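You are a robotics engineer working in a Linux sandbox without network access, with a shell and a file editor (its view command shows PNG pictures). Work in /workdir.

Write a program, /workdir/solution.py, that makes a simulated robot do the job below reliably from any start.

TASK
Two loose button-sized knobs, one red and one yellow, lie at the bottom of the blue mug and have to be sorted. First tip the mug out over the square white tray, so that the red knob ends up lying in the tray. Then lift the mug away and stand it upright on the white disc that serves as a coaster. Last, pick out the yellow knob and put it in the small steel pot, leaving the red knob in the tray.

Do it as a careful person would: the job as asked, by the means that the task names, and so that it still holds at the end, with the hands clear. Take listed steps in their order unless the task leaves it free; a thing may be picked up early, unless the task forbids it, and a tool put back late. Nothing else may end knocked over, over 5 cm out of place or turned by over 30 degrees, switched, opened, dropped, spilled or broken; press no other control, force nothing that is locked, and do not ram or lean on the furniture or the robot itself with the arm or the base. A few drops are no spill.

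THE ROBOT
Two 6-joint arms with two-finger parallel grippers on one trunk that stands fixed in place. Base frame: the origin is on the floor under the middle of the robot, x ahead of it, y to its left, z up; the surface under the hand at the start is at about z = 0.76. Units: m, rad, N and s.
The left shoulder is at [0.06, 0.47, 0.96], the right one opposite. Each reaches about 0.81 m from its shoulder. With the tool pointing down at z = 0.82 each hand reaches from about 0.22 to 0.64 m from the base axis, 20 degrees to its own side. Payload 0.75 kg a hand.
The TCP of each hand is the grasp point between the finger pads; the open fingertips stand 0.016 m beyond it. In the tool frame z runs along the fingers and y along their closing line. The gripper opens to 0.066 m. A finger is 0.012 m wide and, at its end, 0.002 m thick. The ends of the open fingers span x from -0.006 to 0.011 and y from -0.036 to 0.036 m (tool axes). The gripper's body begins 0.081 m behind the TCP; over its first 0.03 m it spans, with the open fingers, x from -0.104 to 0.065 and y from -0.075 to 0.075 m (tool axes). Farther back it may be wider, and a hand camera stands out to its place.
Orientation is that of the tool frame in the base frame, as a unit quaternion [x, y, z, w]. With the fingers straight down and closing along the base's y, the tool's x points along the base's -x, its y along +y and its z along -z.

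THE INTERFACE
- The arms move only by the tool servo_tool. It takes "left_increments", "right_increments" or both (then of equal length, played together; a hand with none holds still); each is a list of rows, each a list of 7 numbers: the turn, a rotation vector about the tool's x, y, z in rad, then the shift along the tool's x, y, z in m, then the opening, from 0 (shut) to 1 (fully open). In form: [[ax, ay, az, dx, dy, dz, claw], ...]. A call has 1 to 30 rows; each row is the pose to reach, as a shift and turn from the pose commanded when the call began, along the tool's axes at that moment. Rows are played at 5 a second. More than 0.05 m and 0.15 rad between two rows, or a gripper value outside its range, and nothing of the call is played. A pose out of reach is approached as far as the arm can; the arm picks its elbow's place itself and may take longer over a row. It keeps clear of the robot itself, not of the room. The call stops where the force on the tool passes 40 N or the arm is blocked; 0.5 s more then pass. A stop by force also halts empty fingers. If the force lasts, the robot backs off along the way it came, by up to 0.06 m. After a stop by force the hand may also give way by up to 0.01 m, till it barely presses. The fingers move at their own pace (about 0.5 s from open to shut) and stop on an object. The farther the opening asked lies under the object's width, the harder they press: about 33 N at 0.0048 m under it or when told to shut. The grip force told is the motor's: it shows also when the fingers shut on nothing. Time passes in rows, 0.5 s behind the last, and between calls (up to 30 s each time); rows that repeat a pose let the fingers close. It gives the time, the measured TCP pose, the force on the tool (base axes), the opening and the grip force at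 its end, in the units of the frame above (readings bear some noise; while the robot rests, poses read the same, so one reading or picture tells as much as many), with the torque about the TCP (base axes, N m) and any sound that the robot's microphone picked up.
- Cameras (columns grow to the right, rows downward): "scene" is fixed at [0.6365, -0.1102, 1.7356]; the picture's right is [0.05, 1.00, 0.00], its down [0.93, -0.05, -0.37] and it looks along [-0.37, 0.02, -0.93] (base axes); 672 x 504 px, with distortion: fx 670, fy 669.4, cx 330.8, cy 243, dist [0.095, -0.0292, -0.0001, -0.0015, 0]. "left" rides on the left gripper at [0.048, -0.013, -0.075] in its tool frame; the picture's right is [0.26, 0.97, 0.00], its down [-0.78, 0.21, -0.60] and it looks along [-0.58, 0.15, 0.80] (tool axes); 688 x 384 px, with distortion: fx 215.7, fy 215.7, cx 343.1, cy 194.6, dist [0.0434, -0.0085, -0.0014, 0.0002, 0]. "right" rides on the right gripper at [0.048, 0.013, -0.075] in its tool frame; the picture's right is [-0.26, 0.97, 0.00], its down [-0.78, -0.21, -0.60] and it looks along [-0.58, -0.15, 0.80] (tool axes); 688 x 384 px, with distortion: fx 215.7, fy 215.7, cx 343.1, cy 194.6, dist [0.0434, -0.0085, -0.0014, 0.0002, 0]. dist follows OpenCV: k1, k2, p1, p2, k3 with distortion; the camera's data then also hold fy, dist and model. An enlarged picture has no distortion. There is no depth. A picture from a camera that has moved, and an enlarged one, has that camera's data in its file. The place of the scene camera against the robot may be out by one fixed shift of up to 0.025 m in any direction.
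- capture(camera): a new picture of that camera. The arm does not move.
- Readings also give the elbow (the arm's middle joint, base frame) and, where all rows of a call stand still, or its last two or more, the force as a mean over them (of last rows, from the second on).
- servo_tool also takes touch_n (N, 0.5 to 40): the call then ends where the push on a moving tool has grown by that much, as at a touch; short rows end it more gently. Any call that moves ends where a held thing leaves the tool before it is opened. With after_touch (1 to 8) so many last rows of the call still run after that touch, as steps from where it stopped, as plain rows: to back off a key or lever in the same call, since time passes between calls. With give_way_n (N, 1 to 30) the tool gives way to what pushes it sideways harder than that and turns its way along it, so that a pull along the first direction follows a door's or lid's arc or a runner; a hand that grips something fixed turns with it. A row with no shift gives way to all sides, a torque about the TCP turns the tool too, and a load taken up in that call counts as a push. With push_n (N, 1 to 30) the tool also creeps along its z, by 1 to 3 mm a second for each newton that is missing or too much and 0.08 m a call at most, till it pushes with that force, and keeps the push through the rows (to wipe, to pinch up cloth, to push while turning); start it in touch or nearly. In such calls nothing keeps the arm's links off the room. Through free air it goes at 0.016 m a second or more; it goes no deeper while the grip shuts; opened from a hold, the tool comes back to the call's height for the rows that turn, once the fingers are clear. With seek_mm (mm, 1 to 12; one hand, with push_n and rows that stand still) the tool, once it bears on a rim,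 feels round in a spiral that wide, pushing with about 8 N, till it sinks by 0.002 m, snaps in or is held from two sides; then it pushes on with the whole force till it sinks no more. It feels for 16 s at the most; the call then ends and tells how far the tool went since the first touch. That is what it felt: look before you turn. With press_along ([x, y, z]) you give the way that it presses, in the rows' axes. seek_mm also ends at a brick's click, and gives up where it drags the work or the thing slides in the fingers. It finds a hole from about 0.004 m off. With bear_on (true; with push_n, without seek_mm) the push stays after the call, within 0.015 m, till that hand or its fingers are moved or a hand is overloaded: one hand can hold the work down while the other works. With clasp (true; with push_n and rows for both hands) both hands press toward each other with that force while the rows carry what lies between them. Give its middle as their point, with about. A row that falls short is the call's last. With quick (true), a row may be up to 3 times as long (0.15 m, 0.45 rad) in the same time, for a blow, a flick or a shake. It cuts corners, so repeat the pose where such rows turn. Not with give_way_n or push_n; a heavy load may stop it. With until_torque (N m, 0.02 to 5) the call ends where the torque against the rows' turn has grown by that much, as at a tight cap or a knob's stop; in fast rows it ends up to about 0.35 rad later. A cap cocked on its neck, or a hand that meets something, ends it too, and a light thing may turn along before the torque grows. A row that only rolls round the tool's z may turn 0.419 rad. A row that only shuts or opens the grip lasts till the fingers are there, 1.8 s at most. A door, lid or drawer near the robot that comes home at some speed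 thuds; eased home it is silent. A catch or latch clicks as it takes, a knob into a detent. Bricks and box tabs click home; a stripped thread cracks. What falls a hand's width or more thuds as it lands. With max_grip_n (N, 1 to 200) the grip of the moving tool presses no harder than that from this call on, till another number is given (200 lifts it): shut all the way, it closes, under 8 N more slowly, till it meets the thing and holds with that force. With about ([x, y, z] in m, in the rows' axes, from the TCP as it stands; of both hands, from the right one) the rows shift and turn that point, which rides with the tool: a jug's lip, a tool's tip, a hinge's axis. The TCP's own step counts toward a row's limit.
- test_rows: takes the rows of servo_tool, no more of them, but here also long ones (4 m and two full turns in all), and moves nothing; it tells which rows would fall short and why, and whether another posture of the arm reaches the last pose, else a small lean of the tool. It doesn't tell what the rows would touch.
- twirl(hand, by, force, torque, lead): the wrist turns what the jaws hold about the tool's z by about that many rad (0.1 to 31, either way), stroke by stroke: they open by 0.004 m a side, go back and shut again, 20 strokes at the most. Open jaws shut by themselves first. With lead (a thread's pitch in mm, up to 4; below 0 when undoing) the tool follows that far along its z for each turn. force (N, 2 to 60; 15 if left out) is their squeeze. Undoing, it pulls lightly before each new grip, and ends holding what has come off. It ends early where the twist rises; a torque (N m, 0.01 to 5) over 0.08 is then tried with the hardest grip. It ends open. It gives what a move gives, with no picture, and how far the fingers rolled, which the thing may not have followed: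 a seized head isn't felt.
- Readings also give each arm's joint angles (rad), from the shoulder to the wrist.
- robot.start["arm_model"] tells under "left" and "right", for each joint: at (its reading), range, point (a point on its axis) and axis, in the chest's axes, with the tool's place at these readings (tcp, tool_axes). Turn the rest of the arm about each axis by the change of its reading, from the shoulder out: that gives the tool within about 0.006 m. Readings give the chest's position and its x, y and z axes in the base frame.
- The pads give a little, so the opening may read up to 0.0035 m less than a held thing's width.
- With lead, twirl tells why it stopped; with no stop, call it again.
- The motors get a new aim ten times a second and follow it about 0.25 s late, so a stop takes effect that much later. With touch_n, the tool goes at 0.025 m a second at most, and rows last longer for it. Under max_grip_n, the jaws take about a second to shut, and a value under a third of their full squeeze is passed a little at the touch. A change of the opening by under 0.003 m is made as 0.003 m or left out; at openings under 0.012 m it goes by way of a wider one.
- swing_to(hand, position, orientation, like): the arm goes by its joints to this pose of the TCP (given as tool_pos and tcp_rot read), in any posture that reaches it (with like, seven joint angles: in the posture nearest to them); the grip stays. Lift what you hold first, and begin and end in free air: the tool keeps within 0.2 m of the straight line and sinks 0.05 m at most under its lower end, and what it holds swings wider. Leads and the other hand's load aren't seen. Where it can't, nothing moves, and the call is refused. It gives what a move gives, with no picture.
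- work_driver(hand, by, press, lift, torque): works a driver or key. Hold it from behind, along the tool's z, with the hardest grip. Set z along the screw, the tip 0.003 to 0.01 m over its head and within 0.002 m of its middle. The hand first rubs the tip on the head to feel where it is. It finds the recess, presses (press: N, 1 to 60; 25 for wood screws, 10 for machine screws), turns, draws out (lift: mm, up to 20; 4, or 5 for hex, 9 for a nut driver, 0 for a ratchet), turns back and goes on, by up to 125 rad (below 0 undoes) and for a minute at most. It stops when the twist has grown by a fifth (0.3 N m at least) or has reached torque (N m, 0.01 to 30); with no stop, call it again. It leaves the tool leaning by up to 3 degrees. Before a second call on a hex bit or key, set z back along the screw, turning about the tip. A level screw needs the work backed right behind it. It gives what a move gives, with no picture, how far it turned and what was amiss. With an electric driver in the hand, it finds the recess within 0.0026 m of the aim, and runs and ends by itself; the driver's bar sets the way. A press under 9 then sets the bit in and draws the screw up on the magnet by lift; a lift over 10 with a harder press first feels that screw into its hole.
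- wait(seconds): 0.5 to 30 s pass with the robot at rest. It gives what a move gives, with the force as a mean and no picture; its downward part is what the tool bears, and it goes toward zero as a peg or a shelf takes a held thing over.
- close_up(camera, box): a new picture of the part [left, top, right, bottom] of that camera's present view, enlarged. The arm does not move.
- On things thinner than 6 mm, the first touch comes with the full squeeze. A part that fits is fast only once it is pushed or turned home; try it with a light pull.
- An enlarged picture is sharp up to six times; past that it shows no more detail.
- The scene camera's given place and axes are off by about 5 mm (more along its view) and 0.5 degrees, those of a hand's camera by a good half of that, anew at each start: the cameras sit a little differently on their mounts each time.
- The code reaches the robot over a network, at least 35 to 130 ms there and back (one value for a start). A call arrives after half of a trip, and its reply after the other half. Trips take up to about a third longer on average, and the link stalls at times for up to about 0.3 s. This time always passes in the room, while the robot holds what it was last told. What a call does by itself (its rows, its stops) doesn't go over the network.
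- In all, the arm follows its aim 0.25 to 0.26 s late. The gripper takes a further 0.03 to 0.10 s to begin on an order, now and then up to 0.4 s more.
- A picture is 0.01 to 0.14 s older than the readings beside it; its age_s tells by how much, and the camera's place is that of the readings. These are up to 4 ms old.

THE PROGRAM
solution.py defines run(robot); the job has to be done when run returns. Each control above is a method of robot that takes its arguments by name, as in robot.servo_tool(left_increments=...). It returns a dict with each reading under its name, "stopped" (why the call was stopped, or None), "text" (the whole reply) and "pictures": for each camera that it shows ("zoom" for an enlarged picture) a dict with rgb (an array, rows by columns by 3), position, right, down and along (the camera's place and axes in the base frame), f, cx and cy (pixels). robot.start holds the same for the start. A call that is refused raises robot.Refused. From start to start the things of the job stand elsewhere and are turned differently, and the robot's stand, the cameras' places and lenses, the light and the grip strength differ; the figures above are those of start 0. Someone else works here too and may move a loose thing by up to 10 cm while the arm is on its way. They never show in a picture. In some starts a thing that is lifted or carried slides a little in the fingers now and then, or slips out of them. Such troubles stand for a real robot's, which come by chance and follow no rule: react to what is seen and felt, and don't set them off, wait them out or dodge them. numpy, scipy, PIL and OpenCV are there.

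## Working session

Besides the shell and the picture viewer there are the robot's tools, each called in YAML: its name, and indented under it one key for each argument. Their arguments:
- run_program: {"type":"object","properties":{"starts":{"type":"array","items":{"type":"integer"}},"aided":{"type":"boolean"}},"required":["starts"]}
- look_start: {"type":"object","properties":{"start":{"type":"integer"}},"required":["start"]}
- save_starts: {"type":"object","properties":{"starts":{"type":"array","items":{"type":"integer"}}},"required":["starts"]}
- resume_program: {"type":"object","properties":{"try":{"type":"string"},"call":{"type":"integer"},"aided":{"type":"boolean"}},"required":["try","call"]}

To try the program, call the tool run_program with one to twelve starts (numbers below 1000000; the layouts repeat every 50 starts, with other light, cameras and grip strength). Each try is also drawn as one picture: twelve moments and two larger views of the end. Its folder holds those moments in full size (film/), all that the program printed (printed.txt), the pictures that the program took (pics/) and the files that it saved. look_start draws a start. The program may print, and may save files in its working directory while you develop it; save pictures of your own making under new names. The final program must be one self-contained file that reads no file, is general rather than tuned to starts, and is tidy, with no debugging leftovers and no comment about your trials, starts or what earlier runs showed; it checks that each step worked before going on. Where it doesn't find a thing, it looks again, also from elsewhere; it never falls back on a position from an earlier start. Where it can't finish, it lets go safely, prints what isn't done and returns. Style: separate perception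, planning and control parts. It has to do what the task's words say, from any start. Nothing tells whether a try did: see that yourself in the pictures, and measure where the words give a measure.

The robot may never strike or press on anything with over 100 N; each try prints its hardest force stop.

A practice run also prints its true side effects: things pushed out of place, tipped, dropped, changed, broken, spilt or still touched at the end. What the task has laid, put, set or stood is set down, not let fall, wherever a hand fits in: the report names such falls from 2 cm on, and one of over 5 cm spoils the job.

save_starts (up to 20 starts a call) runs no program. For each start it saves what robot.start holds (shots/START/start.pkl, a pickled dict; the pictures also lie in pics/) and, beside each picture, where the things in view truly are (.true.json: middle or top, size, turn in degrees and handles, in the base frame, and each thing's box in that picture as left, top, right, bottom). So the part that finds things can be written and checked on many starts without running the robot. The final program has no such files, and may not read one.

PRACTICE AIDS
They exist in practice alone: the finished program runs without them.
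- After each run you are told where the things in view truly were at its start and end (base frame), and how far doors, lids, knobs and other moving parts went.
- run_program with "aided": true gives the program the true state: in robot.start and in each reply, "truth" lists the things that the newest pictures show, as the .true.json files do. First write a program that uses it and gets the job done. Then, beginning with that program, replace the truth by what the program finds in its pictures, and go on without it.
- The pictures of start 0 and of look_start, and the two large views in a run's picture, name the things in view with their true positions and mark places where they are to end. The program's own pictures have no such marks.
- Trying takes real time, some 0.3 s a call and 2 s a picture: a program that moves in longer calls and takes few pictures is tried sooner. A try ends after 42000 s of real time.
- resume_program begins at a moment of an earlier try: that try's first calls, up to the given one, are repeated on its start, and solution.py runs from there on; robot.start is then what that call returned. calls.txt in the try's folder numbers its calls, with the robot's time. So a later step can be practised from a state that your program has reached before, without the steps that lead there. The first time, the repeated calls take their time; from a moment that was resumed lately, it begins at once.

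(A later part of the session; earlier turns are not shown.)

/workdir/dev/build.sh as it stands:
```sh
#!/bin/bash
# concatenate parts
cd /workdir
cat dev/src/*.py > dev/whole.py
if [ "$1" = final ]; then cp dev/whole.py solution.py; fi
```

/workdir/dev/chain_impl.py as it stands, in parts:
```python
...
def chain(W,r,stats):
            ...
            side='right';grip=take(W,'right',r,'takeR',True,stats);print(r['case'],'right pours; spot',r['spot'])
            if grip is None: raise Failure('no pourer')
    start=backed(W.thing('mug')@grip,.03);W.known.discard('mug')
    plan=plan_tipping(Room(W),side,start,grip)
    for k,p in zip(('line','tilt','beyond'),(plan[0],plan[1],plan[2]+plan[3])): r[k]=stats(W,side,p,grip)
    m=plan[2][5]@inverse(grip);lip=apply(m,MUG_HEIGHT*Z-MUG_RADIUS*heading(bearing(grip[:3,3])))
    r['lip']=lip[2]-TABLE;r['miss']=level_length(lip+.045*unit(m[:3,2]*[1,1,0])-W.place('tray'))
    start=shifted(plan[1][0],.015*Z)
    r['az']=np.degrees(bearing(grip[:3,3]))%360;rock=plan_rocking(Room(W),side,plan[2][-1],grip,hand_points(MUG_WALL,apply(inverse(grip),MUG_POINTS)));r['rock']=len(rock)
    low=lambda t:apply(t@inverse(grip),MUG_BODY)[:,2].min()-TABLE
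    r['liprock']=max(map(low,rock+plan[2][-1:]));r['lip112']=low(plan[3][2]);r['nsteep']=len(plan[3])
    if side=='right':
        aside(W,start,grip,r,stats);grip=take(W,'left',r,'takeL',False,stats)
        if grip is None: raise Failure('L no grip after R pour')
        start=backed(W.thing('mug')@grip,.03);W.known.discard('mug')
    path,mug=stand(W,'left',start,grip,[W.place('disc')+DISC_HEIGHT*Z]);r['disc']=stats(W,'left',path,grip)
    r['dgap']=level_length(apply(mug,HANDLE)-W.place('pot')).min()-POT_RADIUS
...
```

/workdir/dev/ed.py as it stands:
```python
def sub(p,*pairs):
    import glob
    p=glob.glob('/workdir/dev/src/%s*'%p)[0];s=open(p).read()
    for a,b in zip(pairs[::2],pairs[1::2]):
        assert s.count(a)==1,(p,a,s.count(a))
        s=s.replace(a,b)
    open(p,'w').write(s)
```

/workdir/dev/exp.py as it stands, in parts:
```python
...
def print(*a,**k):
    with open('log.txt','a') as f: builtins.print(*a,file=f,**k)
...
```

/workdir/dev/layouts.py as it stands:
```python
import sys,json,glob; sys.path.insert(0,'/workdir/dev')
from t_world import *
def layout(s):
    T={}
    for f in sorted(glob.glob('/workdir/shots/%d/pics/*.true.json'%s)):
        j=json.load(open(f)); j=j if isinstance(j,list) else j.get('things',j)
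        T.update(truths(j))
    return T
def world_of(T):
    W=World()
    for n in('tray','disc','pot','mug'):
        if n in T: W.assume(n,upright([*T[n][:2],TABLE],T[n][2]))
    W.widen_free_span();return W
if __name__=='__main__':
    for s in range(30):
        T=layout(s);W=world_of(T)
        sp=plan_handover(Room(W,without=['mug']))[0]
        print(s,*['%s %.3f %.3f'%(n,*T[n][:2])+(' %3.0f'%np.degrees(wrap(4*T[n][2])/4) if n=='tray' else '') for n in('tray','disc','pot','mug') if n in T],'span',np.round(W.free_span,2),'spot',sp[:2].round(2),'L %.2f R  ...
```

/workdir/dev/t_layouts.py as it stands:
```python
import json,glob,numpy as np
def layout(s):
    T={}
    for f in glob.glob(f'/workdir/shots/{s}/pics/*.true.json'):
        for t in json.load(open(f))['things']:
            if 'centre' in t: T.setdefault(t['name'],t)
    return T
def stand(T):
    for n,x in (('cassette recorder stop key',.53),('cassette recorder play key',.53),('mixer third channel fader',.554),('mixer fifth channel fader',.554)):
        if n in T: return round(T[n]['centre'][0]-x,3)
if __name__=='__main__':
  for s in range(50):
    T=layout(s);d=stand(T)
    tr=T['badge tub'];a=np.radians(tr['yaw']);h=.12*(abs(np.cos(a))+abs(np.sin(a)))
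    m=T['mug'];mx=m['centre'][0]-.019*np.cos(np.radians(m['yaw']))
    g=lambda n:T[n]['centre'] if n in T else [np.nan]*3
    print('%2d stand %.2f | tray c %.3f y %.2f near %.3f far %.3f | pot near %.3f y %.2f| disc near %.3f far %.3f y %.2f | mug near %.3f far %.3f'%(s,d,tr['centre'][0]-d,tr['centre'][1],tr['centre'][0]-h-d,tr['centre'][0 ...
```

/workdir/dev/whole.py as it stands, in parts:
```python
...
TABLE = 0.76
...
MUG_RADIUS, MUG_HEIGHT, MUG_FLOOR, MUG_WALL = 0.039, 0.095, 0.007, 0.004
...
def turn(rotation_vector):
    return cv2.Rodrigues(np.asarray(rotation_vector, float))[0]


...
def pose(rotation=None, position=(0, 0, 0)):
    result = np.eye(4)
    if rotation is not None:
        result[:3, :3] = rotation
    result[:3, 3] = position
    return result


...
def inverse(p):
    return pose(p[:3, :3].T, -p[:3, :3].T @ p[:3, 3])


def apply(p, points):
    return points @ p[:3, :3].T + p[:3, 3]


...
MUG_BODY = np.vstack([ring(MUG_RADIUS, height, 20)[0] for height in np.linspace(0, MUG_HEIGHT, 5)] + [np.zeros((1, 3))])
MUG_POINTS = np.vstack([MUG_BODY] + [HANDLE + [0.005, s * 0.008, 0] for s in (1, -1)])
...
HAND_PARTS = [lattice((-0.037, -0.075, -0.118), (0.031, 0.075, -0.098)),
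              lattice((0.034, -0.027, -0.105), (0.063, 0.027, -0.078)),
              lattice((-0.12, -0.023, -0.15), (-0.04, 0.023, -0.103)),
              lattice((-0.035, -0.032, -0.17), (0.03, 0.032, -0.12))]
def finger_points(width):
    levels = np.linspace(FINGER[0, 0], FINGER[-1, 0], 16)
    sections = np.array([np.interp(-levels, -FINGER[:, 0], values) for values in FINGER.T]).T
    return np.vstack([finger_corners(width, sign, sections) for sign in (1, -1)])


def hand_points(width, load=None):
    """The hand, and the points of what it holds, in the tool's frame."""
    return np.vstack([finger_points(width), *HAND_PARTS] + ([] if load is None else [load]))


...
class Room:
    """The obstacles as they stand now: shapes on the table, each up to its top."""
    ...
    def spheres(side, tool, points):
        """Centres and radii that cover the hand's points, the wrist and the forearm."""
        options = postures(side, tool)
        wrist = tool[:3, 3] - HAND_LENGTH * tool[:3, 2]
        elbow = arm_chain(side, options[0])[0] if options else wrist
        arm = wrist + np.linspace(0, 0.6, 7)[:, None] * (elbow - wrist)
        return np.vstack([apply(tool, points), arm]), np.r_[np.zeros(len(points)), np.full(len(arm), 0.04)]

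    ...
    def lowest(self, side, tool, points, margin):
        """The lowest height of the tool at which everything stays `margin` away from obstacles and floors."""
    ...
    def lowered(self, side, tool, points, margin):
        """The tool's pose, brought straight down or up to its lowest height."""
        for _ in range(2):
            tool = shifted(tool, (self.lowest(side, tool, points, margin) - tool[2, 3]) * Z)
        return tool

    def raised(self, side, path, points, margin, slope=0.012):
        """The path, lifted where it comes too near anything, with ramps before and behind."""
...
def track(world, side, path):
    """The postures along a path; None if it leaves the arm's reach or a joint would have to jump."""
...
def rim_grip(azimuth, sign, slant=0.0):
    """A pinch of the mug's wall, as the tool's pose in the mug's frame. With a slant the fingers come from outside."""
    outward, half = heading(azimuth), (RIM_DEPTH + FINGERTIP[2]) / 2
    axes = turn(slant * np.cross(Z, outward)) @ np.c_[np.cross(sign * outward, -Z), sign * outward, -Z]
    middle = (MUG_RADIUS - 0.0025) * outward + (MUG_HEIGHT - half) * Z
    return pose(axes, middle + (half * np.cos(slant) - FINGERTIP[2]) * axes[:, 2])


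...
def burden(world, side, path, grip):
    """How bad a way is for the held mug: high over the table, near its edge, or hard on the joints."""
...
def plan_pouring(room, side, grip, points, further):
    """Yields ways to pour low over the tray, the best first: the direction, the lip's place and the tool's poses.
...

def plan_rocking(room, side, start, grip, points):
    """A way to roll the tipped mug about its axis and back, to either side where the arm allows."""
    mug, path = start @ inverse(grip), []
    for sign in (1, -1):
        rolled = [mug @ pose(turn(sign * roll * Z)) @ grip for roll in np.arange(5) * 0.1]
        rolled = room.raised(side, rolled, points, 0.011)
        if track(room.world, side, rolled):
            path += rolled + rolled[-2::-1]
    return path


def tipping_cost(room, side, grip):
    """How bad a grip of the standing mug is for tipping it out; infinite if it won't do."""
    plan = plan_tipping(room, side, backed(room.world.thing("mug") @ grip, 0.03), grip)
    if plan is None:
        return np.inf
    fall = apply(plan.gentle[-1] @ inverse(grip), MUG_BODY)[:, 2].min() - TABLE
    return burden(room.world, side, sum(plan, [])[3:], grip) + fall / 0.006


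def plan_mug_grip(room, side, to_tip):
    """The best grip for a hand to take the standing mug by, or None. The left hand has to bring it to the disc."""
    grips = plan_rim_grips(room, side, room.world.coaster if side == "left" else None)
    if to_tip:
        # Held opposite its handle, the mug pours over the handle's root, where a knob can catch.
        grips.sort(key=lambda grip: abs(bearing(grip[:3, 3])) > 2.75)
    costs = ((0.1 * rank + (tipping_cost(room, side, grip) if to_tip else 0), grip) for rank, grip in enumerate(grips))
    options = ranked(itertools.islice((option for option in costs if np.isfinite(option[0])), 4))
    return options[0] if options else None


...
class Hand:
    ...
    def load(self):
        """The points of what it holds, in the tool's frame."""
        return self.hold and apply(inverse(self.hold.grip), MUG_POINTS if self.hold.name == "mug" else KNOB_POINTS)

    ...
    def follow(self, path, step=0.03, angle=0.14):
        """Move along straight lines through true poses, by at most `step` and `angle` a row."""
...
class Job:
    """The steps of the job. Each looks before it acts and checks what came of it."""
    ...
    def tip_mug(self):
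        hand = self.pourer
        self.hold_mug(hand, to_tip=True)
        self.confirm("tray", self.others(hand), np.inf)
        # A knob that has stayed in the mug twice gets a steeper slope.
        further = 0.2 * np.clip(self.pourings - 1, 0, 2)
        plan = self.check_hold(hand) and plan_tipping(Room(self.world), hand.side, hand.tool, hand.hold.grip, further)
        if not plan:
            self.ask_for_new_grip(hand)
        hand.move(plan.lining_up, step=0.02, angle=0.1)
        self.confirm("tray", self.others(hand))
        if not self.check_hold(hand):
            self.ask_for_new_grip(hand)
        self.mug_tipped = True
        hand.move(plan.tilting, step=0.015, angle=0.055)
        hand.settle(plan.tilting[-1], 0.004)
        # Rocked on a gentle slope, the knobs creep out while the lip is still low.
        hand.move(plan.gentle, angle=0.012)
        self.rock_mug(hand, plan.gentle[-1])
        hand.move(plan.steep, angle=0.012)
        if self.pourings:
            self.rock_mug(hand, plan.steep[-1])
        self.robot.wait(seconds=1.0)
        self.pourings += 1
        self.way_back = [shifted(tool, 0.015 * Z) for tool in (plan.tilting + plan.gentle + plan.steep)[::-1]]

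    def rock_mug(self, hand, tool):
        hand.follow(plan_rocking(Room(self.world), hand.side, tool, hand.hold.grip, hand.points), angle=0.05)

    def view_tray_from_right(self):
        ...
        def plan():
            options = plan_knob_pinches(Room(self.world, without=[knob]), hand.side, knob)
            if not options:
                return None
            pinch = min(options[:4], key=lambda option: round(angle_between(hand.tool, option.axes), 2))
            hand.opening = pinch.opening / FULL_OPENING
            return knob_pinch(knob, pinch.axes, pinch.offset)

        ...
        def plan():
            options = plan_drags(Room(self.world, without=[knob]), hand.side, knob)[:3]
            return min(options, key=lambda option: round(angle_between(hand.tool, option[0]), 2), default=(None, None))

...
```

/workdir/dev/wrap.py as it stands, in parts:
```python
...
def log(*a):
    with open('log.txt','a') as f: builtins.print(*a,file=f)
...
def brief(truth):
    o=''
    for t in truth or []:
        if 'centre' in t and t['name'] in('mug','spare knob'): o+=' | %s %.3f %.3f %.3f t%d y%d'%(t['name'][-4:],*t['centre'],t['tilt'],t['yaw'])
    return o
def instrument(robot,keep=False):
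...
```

```bash
cd /workdir && cat > /tmp/rock.py <<'EOF'
import os;os.environ['OMP_NUM_THREADS']=os.environ['OPENBLAS_NUM_THREADS']='1'
import sys,pickle;sys.path.insert(0,'/workdir/dev')
from layouts import *
from multiprocessing import Pool
names=['table','floor','wall','device','platform','pot']
def binding(room,side,tool,points,margin):
    centres,radii=room.spheres(side,tool,points);best=(-9,)
    for n,(top,distance) in zip(names,room.floors+room.obstacles):
        sq=(radii+margin)**2-distance(centres).clip(0)**2
        v=np.where(sq>0,top+np.sqrt(sq.clip(0))-centres[:,2],-9);i=v.argmax()
        if v[i]>best[0]:
            nf=len(finger_points(0));ends=np.cumsum([nf]+[len(p) for p in HAND_PARTS]+[len(MUG_BODY),16,1,6])
            best=(v[i],n,['finger','rail','cam','bracket','housing','mug','handle','wrist','forearm'][np.searchsorted(ends,i,'right')])
    return '/'.join(best[1:])
def one(a):
    s,az=a;W=world_of(layout(s));W.known.discard('mug');room=Room(W);out=[]
    for sign in(1,-1):
        grip=rim_grip(np.radians(az),sign);pts=hand_points(MUG_WALL,apply(inverse(grip),MUG_POINTS))
        p=next(plan_pouring(room,'left',grip,pts,0),None)
        if p is None: continue
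        low=lambda t:(apply(t@inverse(grip),MUG_BODY)[:,2].min()-TABLE)*1e3
        t=p[2][5];mug=t@inverse(grip)
        R=[mug@pose(turn(r*Z))@grip for r in(-.6,-.4,-.2,.2,.4,.6)]
        out.append('   sg %2d lip %d %d %d %s | '%(sign,low(t),low(p[2][7]),low(p[2][8]),binding(room,'left',p[2][7],pts,.011))+' '.join('%d'%((room.lowest('left',x,pts,.011)-x[2,3])*1e3) for x in R)+' '+binding(room,'left',R[1],pts,.011)+' '+binding(room,'left',R[4],pts,.011))
    return s,az,out
R=pickle.load(open('/tmp/chain_r4.pkl','rb'))
print(sorted(Counter(round(r['az']) for r in pickle.load(open('/tmp/chain_r3.pkl','rb'))).items()))
with Pool(2) as p:
    for s,az,o in p.map(one,[(r['case'][0],round(r['az'])) for r in R[:22]]): print(s,az);print('\n'.join(o))
EOF
python3 /tmp/rock.py
```

```text
[(60, 1), (105, 3), (120, 7), (135, 2), (150, 27), (210, 4), (225, 2), (285, 1), (300, 3)]
0 120
   sg  1 lip 56 69 76 wall/wrist | 30 5 0 1 4 7 wall/bracket wall/wrist
   sg -1 lip 56 69 76 wall/wrist | 1 0 0 8 26 30 wall/wrist pot/bracket
1 150
   sg  1 lip 40 50 56 pot/forearm | 53 30 6 5 10 16 wall/bracket wall/housing
   sg -1 lip 47 61 68 pot/forearm | 11 6 3 1 25 19 pot/forearm device/bracket
2 120
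   sg  1 lip 40 47 51 floor/rail | 50 31 9 5 8 13 wall/bracket floor/rail
   sg -1 lip 40 47 53 wall/housing | 16 10 5 6 30 53 wall/housing wall/bracket
3 300
   sg  1 lip 49 62 69 pot/forearm | 30 19 6 -1 2 6 pot/forearm wall/wrist
   sg -1 lip 46 59 65 wall/wrist | 8 3 0 22 39 55 floor/rail device/bracket
4 135
   sg  1 lip 54 67 74 pot/forearm | 26 17 6 -2 0 5 wall/bracket wall/wrist
   sg -1 lip 58 71 78 wall/wrist | 31 23 12 0 23 38 platform/wrist pot/wrist
5 210
   sg  1 lip 40 50 56 wall/housing | 46 21 6 5 8 13 wall/bracket floor/rail
   sg -1 lip 40 50 56 wall/housing | 16 11 5 6 28 53 wall/housing wall/bracket
6 120
   sg  1 lip 40 47 52 floor/rail | 46 31 9 5 8 13 wall/bracket floor/rail
   sg -1 lip 40 47 52 wall/housing | 15 8 5 6 31 53 wall/housing wall/bracket
7 150
   sg  1 lip 40 47 51 floor/rail | 51 31 8 5 8 13 wall/bracket floor/rail
   sg -1 lip 40 48 54 wall/housing | 16 10 5 6 29 53 wall/housing wall/bracket
8 150
   sg  1 lip 47 61 68 pot/forearm | 19 11 1 1 4 9 wall/bracket wall/wrist
   sg -1 lip 47 61 68 pot/forearm | 10 4 0 1 19 45 wall/housing wall/bracket
9 150
   sg  1 lip 40 55 62 pot/forearm | 52 31 7 5 8 13 wall/bracket floor/rail
   sg -1 lip 40 55 62 pot/forearm | 13 8 5 9 31 46 floor/rail wall/bracket
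10 300
   sg  1 lip 40 47 52 wall/housing | 53 26 6 5 8 13 wall/bracket floor/rail
   sg -1 lip 40 47 52 wall/housing | 14 8 5 6 41 62 floor/rail device/bracket
11 120
   sg  1 lip 40 48 54 wall/housing | 51 25 6 5 8 13 wall/bracket floor/rail
   sg -1 lip 40 47 53 wall/housing | 16 10 5 6 30 53 wall/housing wall/bracket
12 210
   sg  1 lip 49 62 69 wall/wrist | 32 22 0 1 5 9 wall/bracket wall/wrist
   sg -1 lip 49 62 69 wall/wrist | 12 5 0 1 12 36 platform/forearm wall/bracket
13 120
   sg  1 lip 40 47 51 floor/rail | 50 31 9 5 8 13 wall/bracket floor/rail
   sg -1 lip 40 47 53 wall/housing | 16 10 5 6 30 53 wall/housing wall/bracket
14 150
   sg  1 lip 49 62 69 pot/forearm | 30 20 5 0 3 13 pot/forearm wall/wrist
   sg -1 lip 57 71 79 platform/wrist | 32 24 15 1 11 36 platform/wrist wall/bracket
15 105
   sg  1 lip 40 51 56 wall/housing | 51 27 6 5 11 17 wall/bracket wall/housing
   sg -1 lip 40 51 56 wall/housing | 13 8 5 6 28 53 floor/rail wall/bracket
16 150
   sg  1 lip 40 51 57 wall/housing | 43 20 6 5 8 13 wall/bracket floor/rail
   sg -1 lip 40 51 57 wall/housing | 17 11 5 6 27 51 wall/housing wall/bracket
17 285
   sg  1 lip 40 52 59 wall/wrist | 49 25 6 5 10 15 wall/bracket wall/housing
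   sg -1 lip 40 52 59 wall/wrist | 13 8 5 6 25 51 floor/rail wall/bracket
18 135
   sg  1 lip 48 60 67 wall/wrist | 25 19 6 1 5 15 wall/bracket wall/wrist
   sg -1 lip 57 72 80 platform/wrist | 32 24 15 2 27 41 platform/wrist pot/wrist
19 150
   sg  1 lip 40 47 53 wall/housing | 53 30 6 5 10 16 wall/bracket wall/housing
   sg -1 lip 45 59 65 pot/forearm | 12 7 3 4 37 57 pot/forearm device/bracket
20 225
   sg  1 lip 40 51 57 wall/housing | 40 12 16 13 9 15 wall/rail wall/rail
   sg -1 lip 54 67 73 wall/wrist | 3 -1 -1 2 5 19 wall/wrist wall/wrist
21 150
   sg  1 lip 40 47 52 wall/housing | 65 44 22 5 8 13 platform/bracket floor/rail
   sg -1 lip 40 47 52 wall/housing | 13 8 5 6 29 53 floor/rail wall/bracket
```

```bash
cd /workdir && cat > /tmp/edit2.py <<'EOF'
import sys; sys.path.insert(0,'/workdir/dev')
from ed import sub
sub('c_',
'''def plan_rocking(room, side, start, grip, points):
    """A way to roll the tipped mug about its axis and back, to either side where the arm allows."""
    mug, path = start @ inverse(grip), []
    for sign in (1, -1):
        rolled = [mug @ pose(turn(sign * roll * Z)) @ grip for roll in np.arange(5) * 0.1]
        rolled = room.raised(side, rolled, points, 0.011)
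        if track(room.world, side, rolled):
            path += rolled + rolled[-2::-1]
    return path
''','''def plan_rocking(room, side, start, grip, points, lift):
    """A way to roll the tipped mug about its axis and back, to either side as far as it needn't rise by `lift`."""
    mug, path = start @ inverse(grip), []
    for sign in (1, -1):
        swing = [start]
        for roll in np.arange(1, 6) * 0.1:
            rolled = mug @ pose(turn(sign * roll * Z)) @ grip
            tool = room.lowered(side, rolled, points, 0.011)
            if tool[2, 3] > rolled[2, 3] + lift or not track(room.world, side, [swing[-1], tool]):
                break
            swing.append(tool)
        path += swing + swing[-2::-1]
    return path
''',
'''apply(plan.gentle[-1] @ inverse(grip), MUG_BODY)''','''apply(plan.steep[0] @ inverse(grip), MUG_BODY)''',
'''if np.isfinite(option[0])), 4))''','''if np.isfinite(option[0])), 6))''')
sub('e_',
'''self.rock_mug(hand, plan.gentle[-1])''','''self.rock_mug(hand, plan.gentle[-1], 0.009)''',
'''self.rock_mug(hand, plan.steep[-1])''','''self.rock_mug(hand, plan.steep[-1], 0.035)''',
'''    def rock_mug(self, hand, tool):
        hand.follow(plan_rocking(Room(self.world), hand.side, tool, hand.hold.grip, hand.points), angle=0.05)
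''','''    def rock_mug(self, hand, tool, lift):
        hand.follow(plan_rocking(Room(self.world), hand.side, tool, hand.hold.grip, hand.points, lift), angle=0.05)
''')
s=open('/workdir/dev/chain_impl.py').read()
s=s.replace("MUG_POINTS)));r['rock']","MUG_POINTS)),.009);r['rock']")
open('/workdir/dev/chain_impl.py','w').write(s)
EOF
python3 /tmp/edit2.py && dev/build.sh && (python3 dev/t_chain.py r5 1 > /tmp/r5.txt 2>&1; cut -c1-220 /tmp/r5.txt)
```

```text
cases 50 time med 17.3 max 66.8 fails []
takeR   n=50 elbow min 1.08 p10 1.59 med 1.81 n<.8: 0 | height med 0.000 p90 0.000 max 0.000 n>.07: 0 worst (12, 0) (0, 0)
carry   n=50 elbow min 0.65 p10 1.03 med 1.26 n<.8: 1 | height med 0.050 p90 0.098 max 0.099 n>.07: 14 worst (20, 0) (20, 0)
takeL   n=50 elbow min 0.91 p10 0.97 med 1.09 n<.8: 0 | height med 0.000 p90 0.000 max 0.000 n>.07: 0 worst (38, 0) (0, 0)
line    n=50 elbow min 0.84 p10 1.01 med 1.10 n<.8: 0 | height med 0.039 p90 0.058 max 0.100 n>.07: 2 worst (38, 0) (20, 0)
tilt    n=50 elbow min 0.92 p10 1.02 med 1.19 n<.8: 0 | height med 0.051 p90 0.058 max 0.080 n>.07: 2 worst (38, 0) (36, 0)
beyond  n=50 elbow min 1.15 p10 1.23 med 1.47 n<.8: 0 | height med 0.072 p90 0.089 max 0.099 n>.07: 30 worst (30, 0) (36, 0)
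disc    n=50 elbow min 0.68 p10 0.98 med 1.16 n<.8: 1 | height med 0.052 p90 0.073 max 0.100 n>.07: 10 worst (49, 0) (14, 0)
carry mug middle beyond edge pct 0/10/25/50 [0.056 0.069 0.08  0.09 ] n<.03: 0 n<0: 0
line mug middle beyond edge pct 0/10/25/50 [0.056 0.06  0.079 0.09 ] n<.03: 0 n<0: 0
tilt mug middle beyond edge pct 0/10/25/50 [0.039 0.069 0.095 0.114] n<.03: 0 n<0: 0
beyond mug middle beyond edge pct 0/10/25/50 [0.039 0.071 0.103 0.133] n<.03: 0 n<0: 0
disc mug middle beyond edge pct 0/10/25/50 [0.072 0.1   0.114 0.129] n<.03: 0 n<0: 0
spot beyond edge [(np.float64(0.06), (5, 0)), (np.float64(0.06), (15, 0)), (np.float64(0.06), (16, 0)), (np.float64(0.06), (22, 0)), (np.float64(0.06), (20, 0))]
pinch elbow [(0.89, (38, 0)), (0.97, (6, 0)), (0.97, (12, 0)), (1.0, (32, 0)), (1.01, (20, 0)), (1.02, (45, 0)), (1.07, (14, 0)), (1.07, (29, 0))]
hgap [0.038 0.06  0.205]
dgap [0.036 0.047 0.093]
miss [0.025 0.042 0.065]
lip [0.041 0.057 0.068]
liprock [0.05  0.063 0.077]
lip112 [0.058 0.077 0.086]
nsteep [6. 6. 6.]
az [(60, 1), (105, 3), (120, 7), (135, 5), (150, 24), (210, 4), (225, 2), (285, 1), (300, 3)] rock Counter({12: 18, 14: 17, 10: 4, 18: 3, 16: 2, 6: 2, 20: 1, 4: 1, 8: 1, 22: 1})
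```

```bash
cd /workdir && python3 - <<'EOF'
import pickle,numpy as np
A,B,C=[pickle.load(open('/tmp/chain_%s.pkl'%t,'rb')) for t in('r3','r4','r5')]
for a,b,c in zip(A,B,C):
    if max(abs(a['lip']-b['lip']),abs(a['lip']-c['lip']))>.001 or abs(a['az']-c['az'])>1 or c['lip']>.052: print(a['case'],*['az %d lip %d miss %d edge %d |'%(r['az'],r['lip']*1e3,r['miss']*1e3,r['beyond'][2]*1e3) for r in(a,b,c)],'rock',c['rock'],round(c['liprock']*1e3),round(c['lip112']*1e3))
EOF
```

```text
(0, 0) az 119 lip 56 miss 17 edge 176 | az 119 lip 56 miss 17 edge 176 | az 119 lip 56 miss 17 edge 176 | rock 20 62 77
(1, 0) az 150 lip 52 miss 20 edge 129 | az 150 lip 47 miss 32 edge 102 | az 150 lip 47 miss 32 edge 102 | rock 14 55 69
(4, 0) az 135 lip 58 miss 24 edge 190 | az 135 lip 57 miss 24 edge 190 | az 135 lip 57 miss 24 edge 190 | rock 10 66 79
(14, 0) az 150 lip 57 miss 37 edge 67 | az 150 lip 57 miss 37 edge 67 | az 150 lip 57 miss 37 edge 67 | rock 4 63 78
(18, 0) az 135 lip 57 miss 17 edge 189 | az 135 lip 57 miss 17 edge 189 | az 135 lip 57 miss 17 edge 189 | rock 8 66 80
(20, 0) az 224 lip 53 miss 30 edge 198 | az 224 lip 40 miss 58 edge 176 | az 224 lip 40 miss 58 edge 176 | rock 6 44 57
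(22, 0) az 210 lip 60 miss 35 edge 188 | az 210 lip 60 miss 35 edge 188 | az 210 lip 60 miss 35 edge 188 | rock 12 65 86
(30, 0) az 150 lip 57 miss 18 edge 65 | az 150 lip 55 miss 28 edge 189 | az 150 lip 52 miss 34 edge 38 | rock 14 53 72
(31, 0) az 150 lip 61 miss 2 edge 212 | az 135 lip 56 miss 42 edge 67 | az 135 lip 56 miss 42 edge 67 | rock 10 58 74
(32, 0) az 150 lip 60 miss 27 edge 79 | az 135 lip 49 miss 45 edge 53 | az 135 lip 49 miss 45 edge 53 | rock 6 57 69
(36, 0) az 119 lip 58 miss 5 edge 189 | az 119 lip 58 miss 5 edge 189 | az 119 lip 58 miss 5 edge 189 | rock 14 67 82
(38, 0) az 210 lip 53 miss 48 edge 202 | az 210 lip 53 miss 48 edge 202 | az 210 lip 53 miss 48 edge 202 | rock 18 63 74
(41, 0) az 150 lip 56 miss 25 edge 129 | az 150 lip 56 miss 25 edge 129 | az 150 lip 56 miss 25 edge 129 | rock 22 63 76
(44, 0) az 150 lip 60 miss 25 edge 129 | az 135 lip 50 miss 49 edge 74 | az 135 lip 50 miss 49 edge 74 | rock 14 57 71
(48, 0) az 150 lip 56 miss 15 edge 131 | az 150 lip 46 miss 40 edge 64 | az 150 lip 46 miss 40 edge 64 | rock 12 51 71
(49, 0) az 59 lip 67 miss 64 edge 106 | az 59 lip 67 miss 64 edge 106 | az 59 lip 67 miss 64 edge 106 | rock 16 77 77
```

```bash
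cd /workdir && cat > /tmp/edit3.py <<'EOF'
import sys; sys.path.insert(0,'/workdir/dev')
from ed import sub
sub('c_',
'height / 0.006 + (miss','height / 0.01 + (miss',
'''    if plan is None:
        return np.inf
    fall = apply(plan.steep[0] @ inverse(grip), MUG_BODY)[:, 2].min() - TABLE
    return burden(room.world, side, sum(plan, [])[3:], grip) + fall / 0.006
''','''    return burden(room.world, side, sum(plan, [])[3:], grip) if plan else np.inf
''',
'''if np.isfinite(option[0])), 6))''','''if np.isfinite(option[0])), 4))''')
EOF
python3 /tmp/edit3.py && dev/build.sh && diff dev/final_v3.py dev/whole.py
cat > dev/drv_pour.py <<'EOF'
import sys; sys.path.insert(0,'/workdir/dev')
from wrap import *
import whole
def run(robot):
    robot=instrument(robot)
    rm=whole.Job.rock_mug
    def peek(tag):
        robot.capture(camera='scene');a=robot.truth
        robot.capture(camera='left');b=robot.truth
        log('PEEK',tag,brief(a if len(brief(a))>len(brief(b)) else b))
    def rock(j,*a):
        peek('before');rm(j,*a);peek('after')
    whole.Job.rock_mug=rock
    def stop(j): peek('end');raise KeyboardInterrupt
    whole.Job.rest_mug=stop
    try: whole.run(robot)
    except KeyboardInterrupt: pass
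    except Exception: log(traceback.format_exc());print('CRASH')
    log('END #%d t=%.0f'%(robot.n,robot.t))
EOF
cp dev/drv_pour.py solution.py
```

```text
1055c1055
< LEVEL_TILT, POURING_TILT, STEEP_TILT = np.radians([96, 106, 120])
---
> LEVEL_TILT, POURING_TILT, STEEP_TILT, TILT_STEP = np.radians([96, 106, 119, 2])
1060a1061
> Tipping = namedtuple("Tipping", "lining_up tilting gentle steep")
1395c1396
<         tilts = np.arange(LEVEL_TILT, STEEP_TILT + further, 0.035)
---
>         tilts = np.arange(LEVEL_TILT, STEEP_TILT + further, TILT_STEP)
1404c1405
<     """A way to tip the held mug out over the tray, in three parts: into line, up to level, and beyond."""
---
>     """A way to tip the held mug out over the tray: into line, up to level, to a gentle slope and to a steep one."""
1423c1424
<                 ways.append((burden(world, side, lining_up[3:] + tilting, grip), (lining_up, tilting, beyond)))
---
>                 ways.append((burden(world, side, lining_up[3:] + tilting, grip), (lining_up, tilting)))
1425c1426,1427
<             return ranked(ways)[0]
---
>             gentle = round((POURING_TILT - LEVEL_TILT) / TILT_STEP) + 1
>             return Tipping(*ranked(ways)[0], beyond[:gentle], beyond[gentle:])
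1429,1430c1431,1432
< def plan_rocking(room, side, start, grip, points):
<     """A way to roll the tipped mug about its axis and back, to either side where the arm allows."""
---
> def plan_rocking(room, side, start, grip, points, lift):
>     """A way to roll the tipped mug about its axis and back, to either side as far as it needn't rise by `lift`."""
1433,1436c1435,1442
<         rolled = [mug @ pose(turn(sign * roll * Z)) @ grip for roll in np.arange(5) * 0.1]
<         rolled = room.raised(side, rolled, points, 0.011)
<         if track(room.world, side, rolled):
<             path += rolled + rolled[-2::-1]
---
>         swing = [start]
>         for roll in np.arange(1, 6) * 0.1:
>             rolled = mug @ pose(turn(sign * roll * Z)) @ grip
>             tool = room.lowered(side, rolled, points, 0.011)
>             if tool[2, 3] > rolled[2, 3] + lift or not track(room.world, side, [swing[-1], tool]):
>                 break
>             swing.append(tool)
>         path += swing + swing[-2::-1]
2040c2046
<         # A knob that has stayed in the mug is rocked loose; if that fails too, it gets a steeper slope.
---
>         # A knob that has stayed in the mug twice gets a steeper slope.
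2045,2046c2051
<         lining_up, tilting, beyond = plan
<         hand.move(lining_up, step=0.02, angle=0.1)
---
>         hand.move(plan.lining_up, step=0.02, angle=0.1)
2051,2054c2056,2061
<         hand.move(tilting, step=0.015, angle=0.055)
<         hand.settle(tilting[-1], 0.004)
<         hand.move(beyond[:8], angle=0.012)
<         hand.move(beyond[8:], angle=0.03)
---
>         hand.move(plan.tilting, step=0.015, angle=0.055)
>         hand.settle(plan.tilting[-1], 0.004)
>         # Rocked on a gentle slope, the knobs creep out while the lip is still low.
>         hand.move(plan.gentle, angle=0.012)
>         self.rock_mug(hand, plan.gentle[-1], 0.009)
>         hand.move(plan.steep, angle=0.012)
2056c2063
<             hand.follow(plan_rocking(Room(self.world), hand.side, beyond[-1], hand.hold.grip, hand.points), angle=0.06)
---
>             self.rock_mug(hand, plan.steep[-1], 0.035)
2059c2066,2069
<         self.way_back = [shifted(tool, 0.015 * Z) for tool in (tilting + beyond)[::-1]]
---
>         self.way_back = [shifted(tool, 0.015 * Z) for tool in (plan.tilting + plan.gentle + plan.steep)[::-1]]
> 
>     def rock_mug(self, hand, tool, lift):
>         hand.follow(plan_rocking(Room(self.world), hand.side, tool, hand.hold.grip, hand.points, lift), angle=0.05)
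2157d2166
<             # A knob that shows nowhere, even at a second count, may be hidden in the mug after all.
2159c2168,2171
<             self.go_back(self.sort_knobs if self.miscounts % 2 else self.tip_mug, "the two knobs can't be made out")
---
>             if self.miscounts > 3:
>                 raise Failure("the two knobs can't be found")
>             # A knob that shows nowhere, even at a second count, may be hidden in the mug after all.
>             self.go_back(self.tip_mug if self.miscounts == 2 else self.sort_knobs, "the two knobs can't be made out")
```

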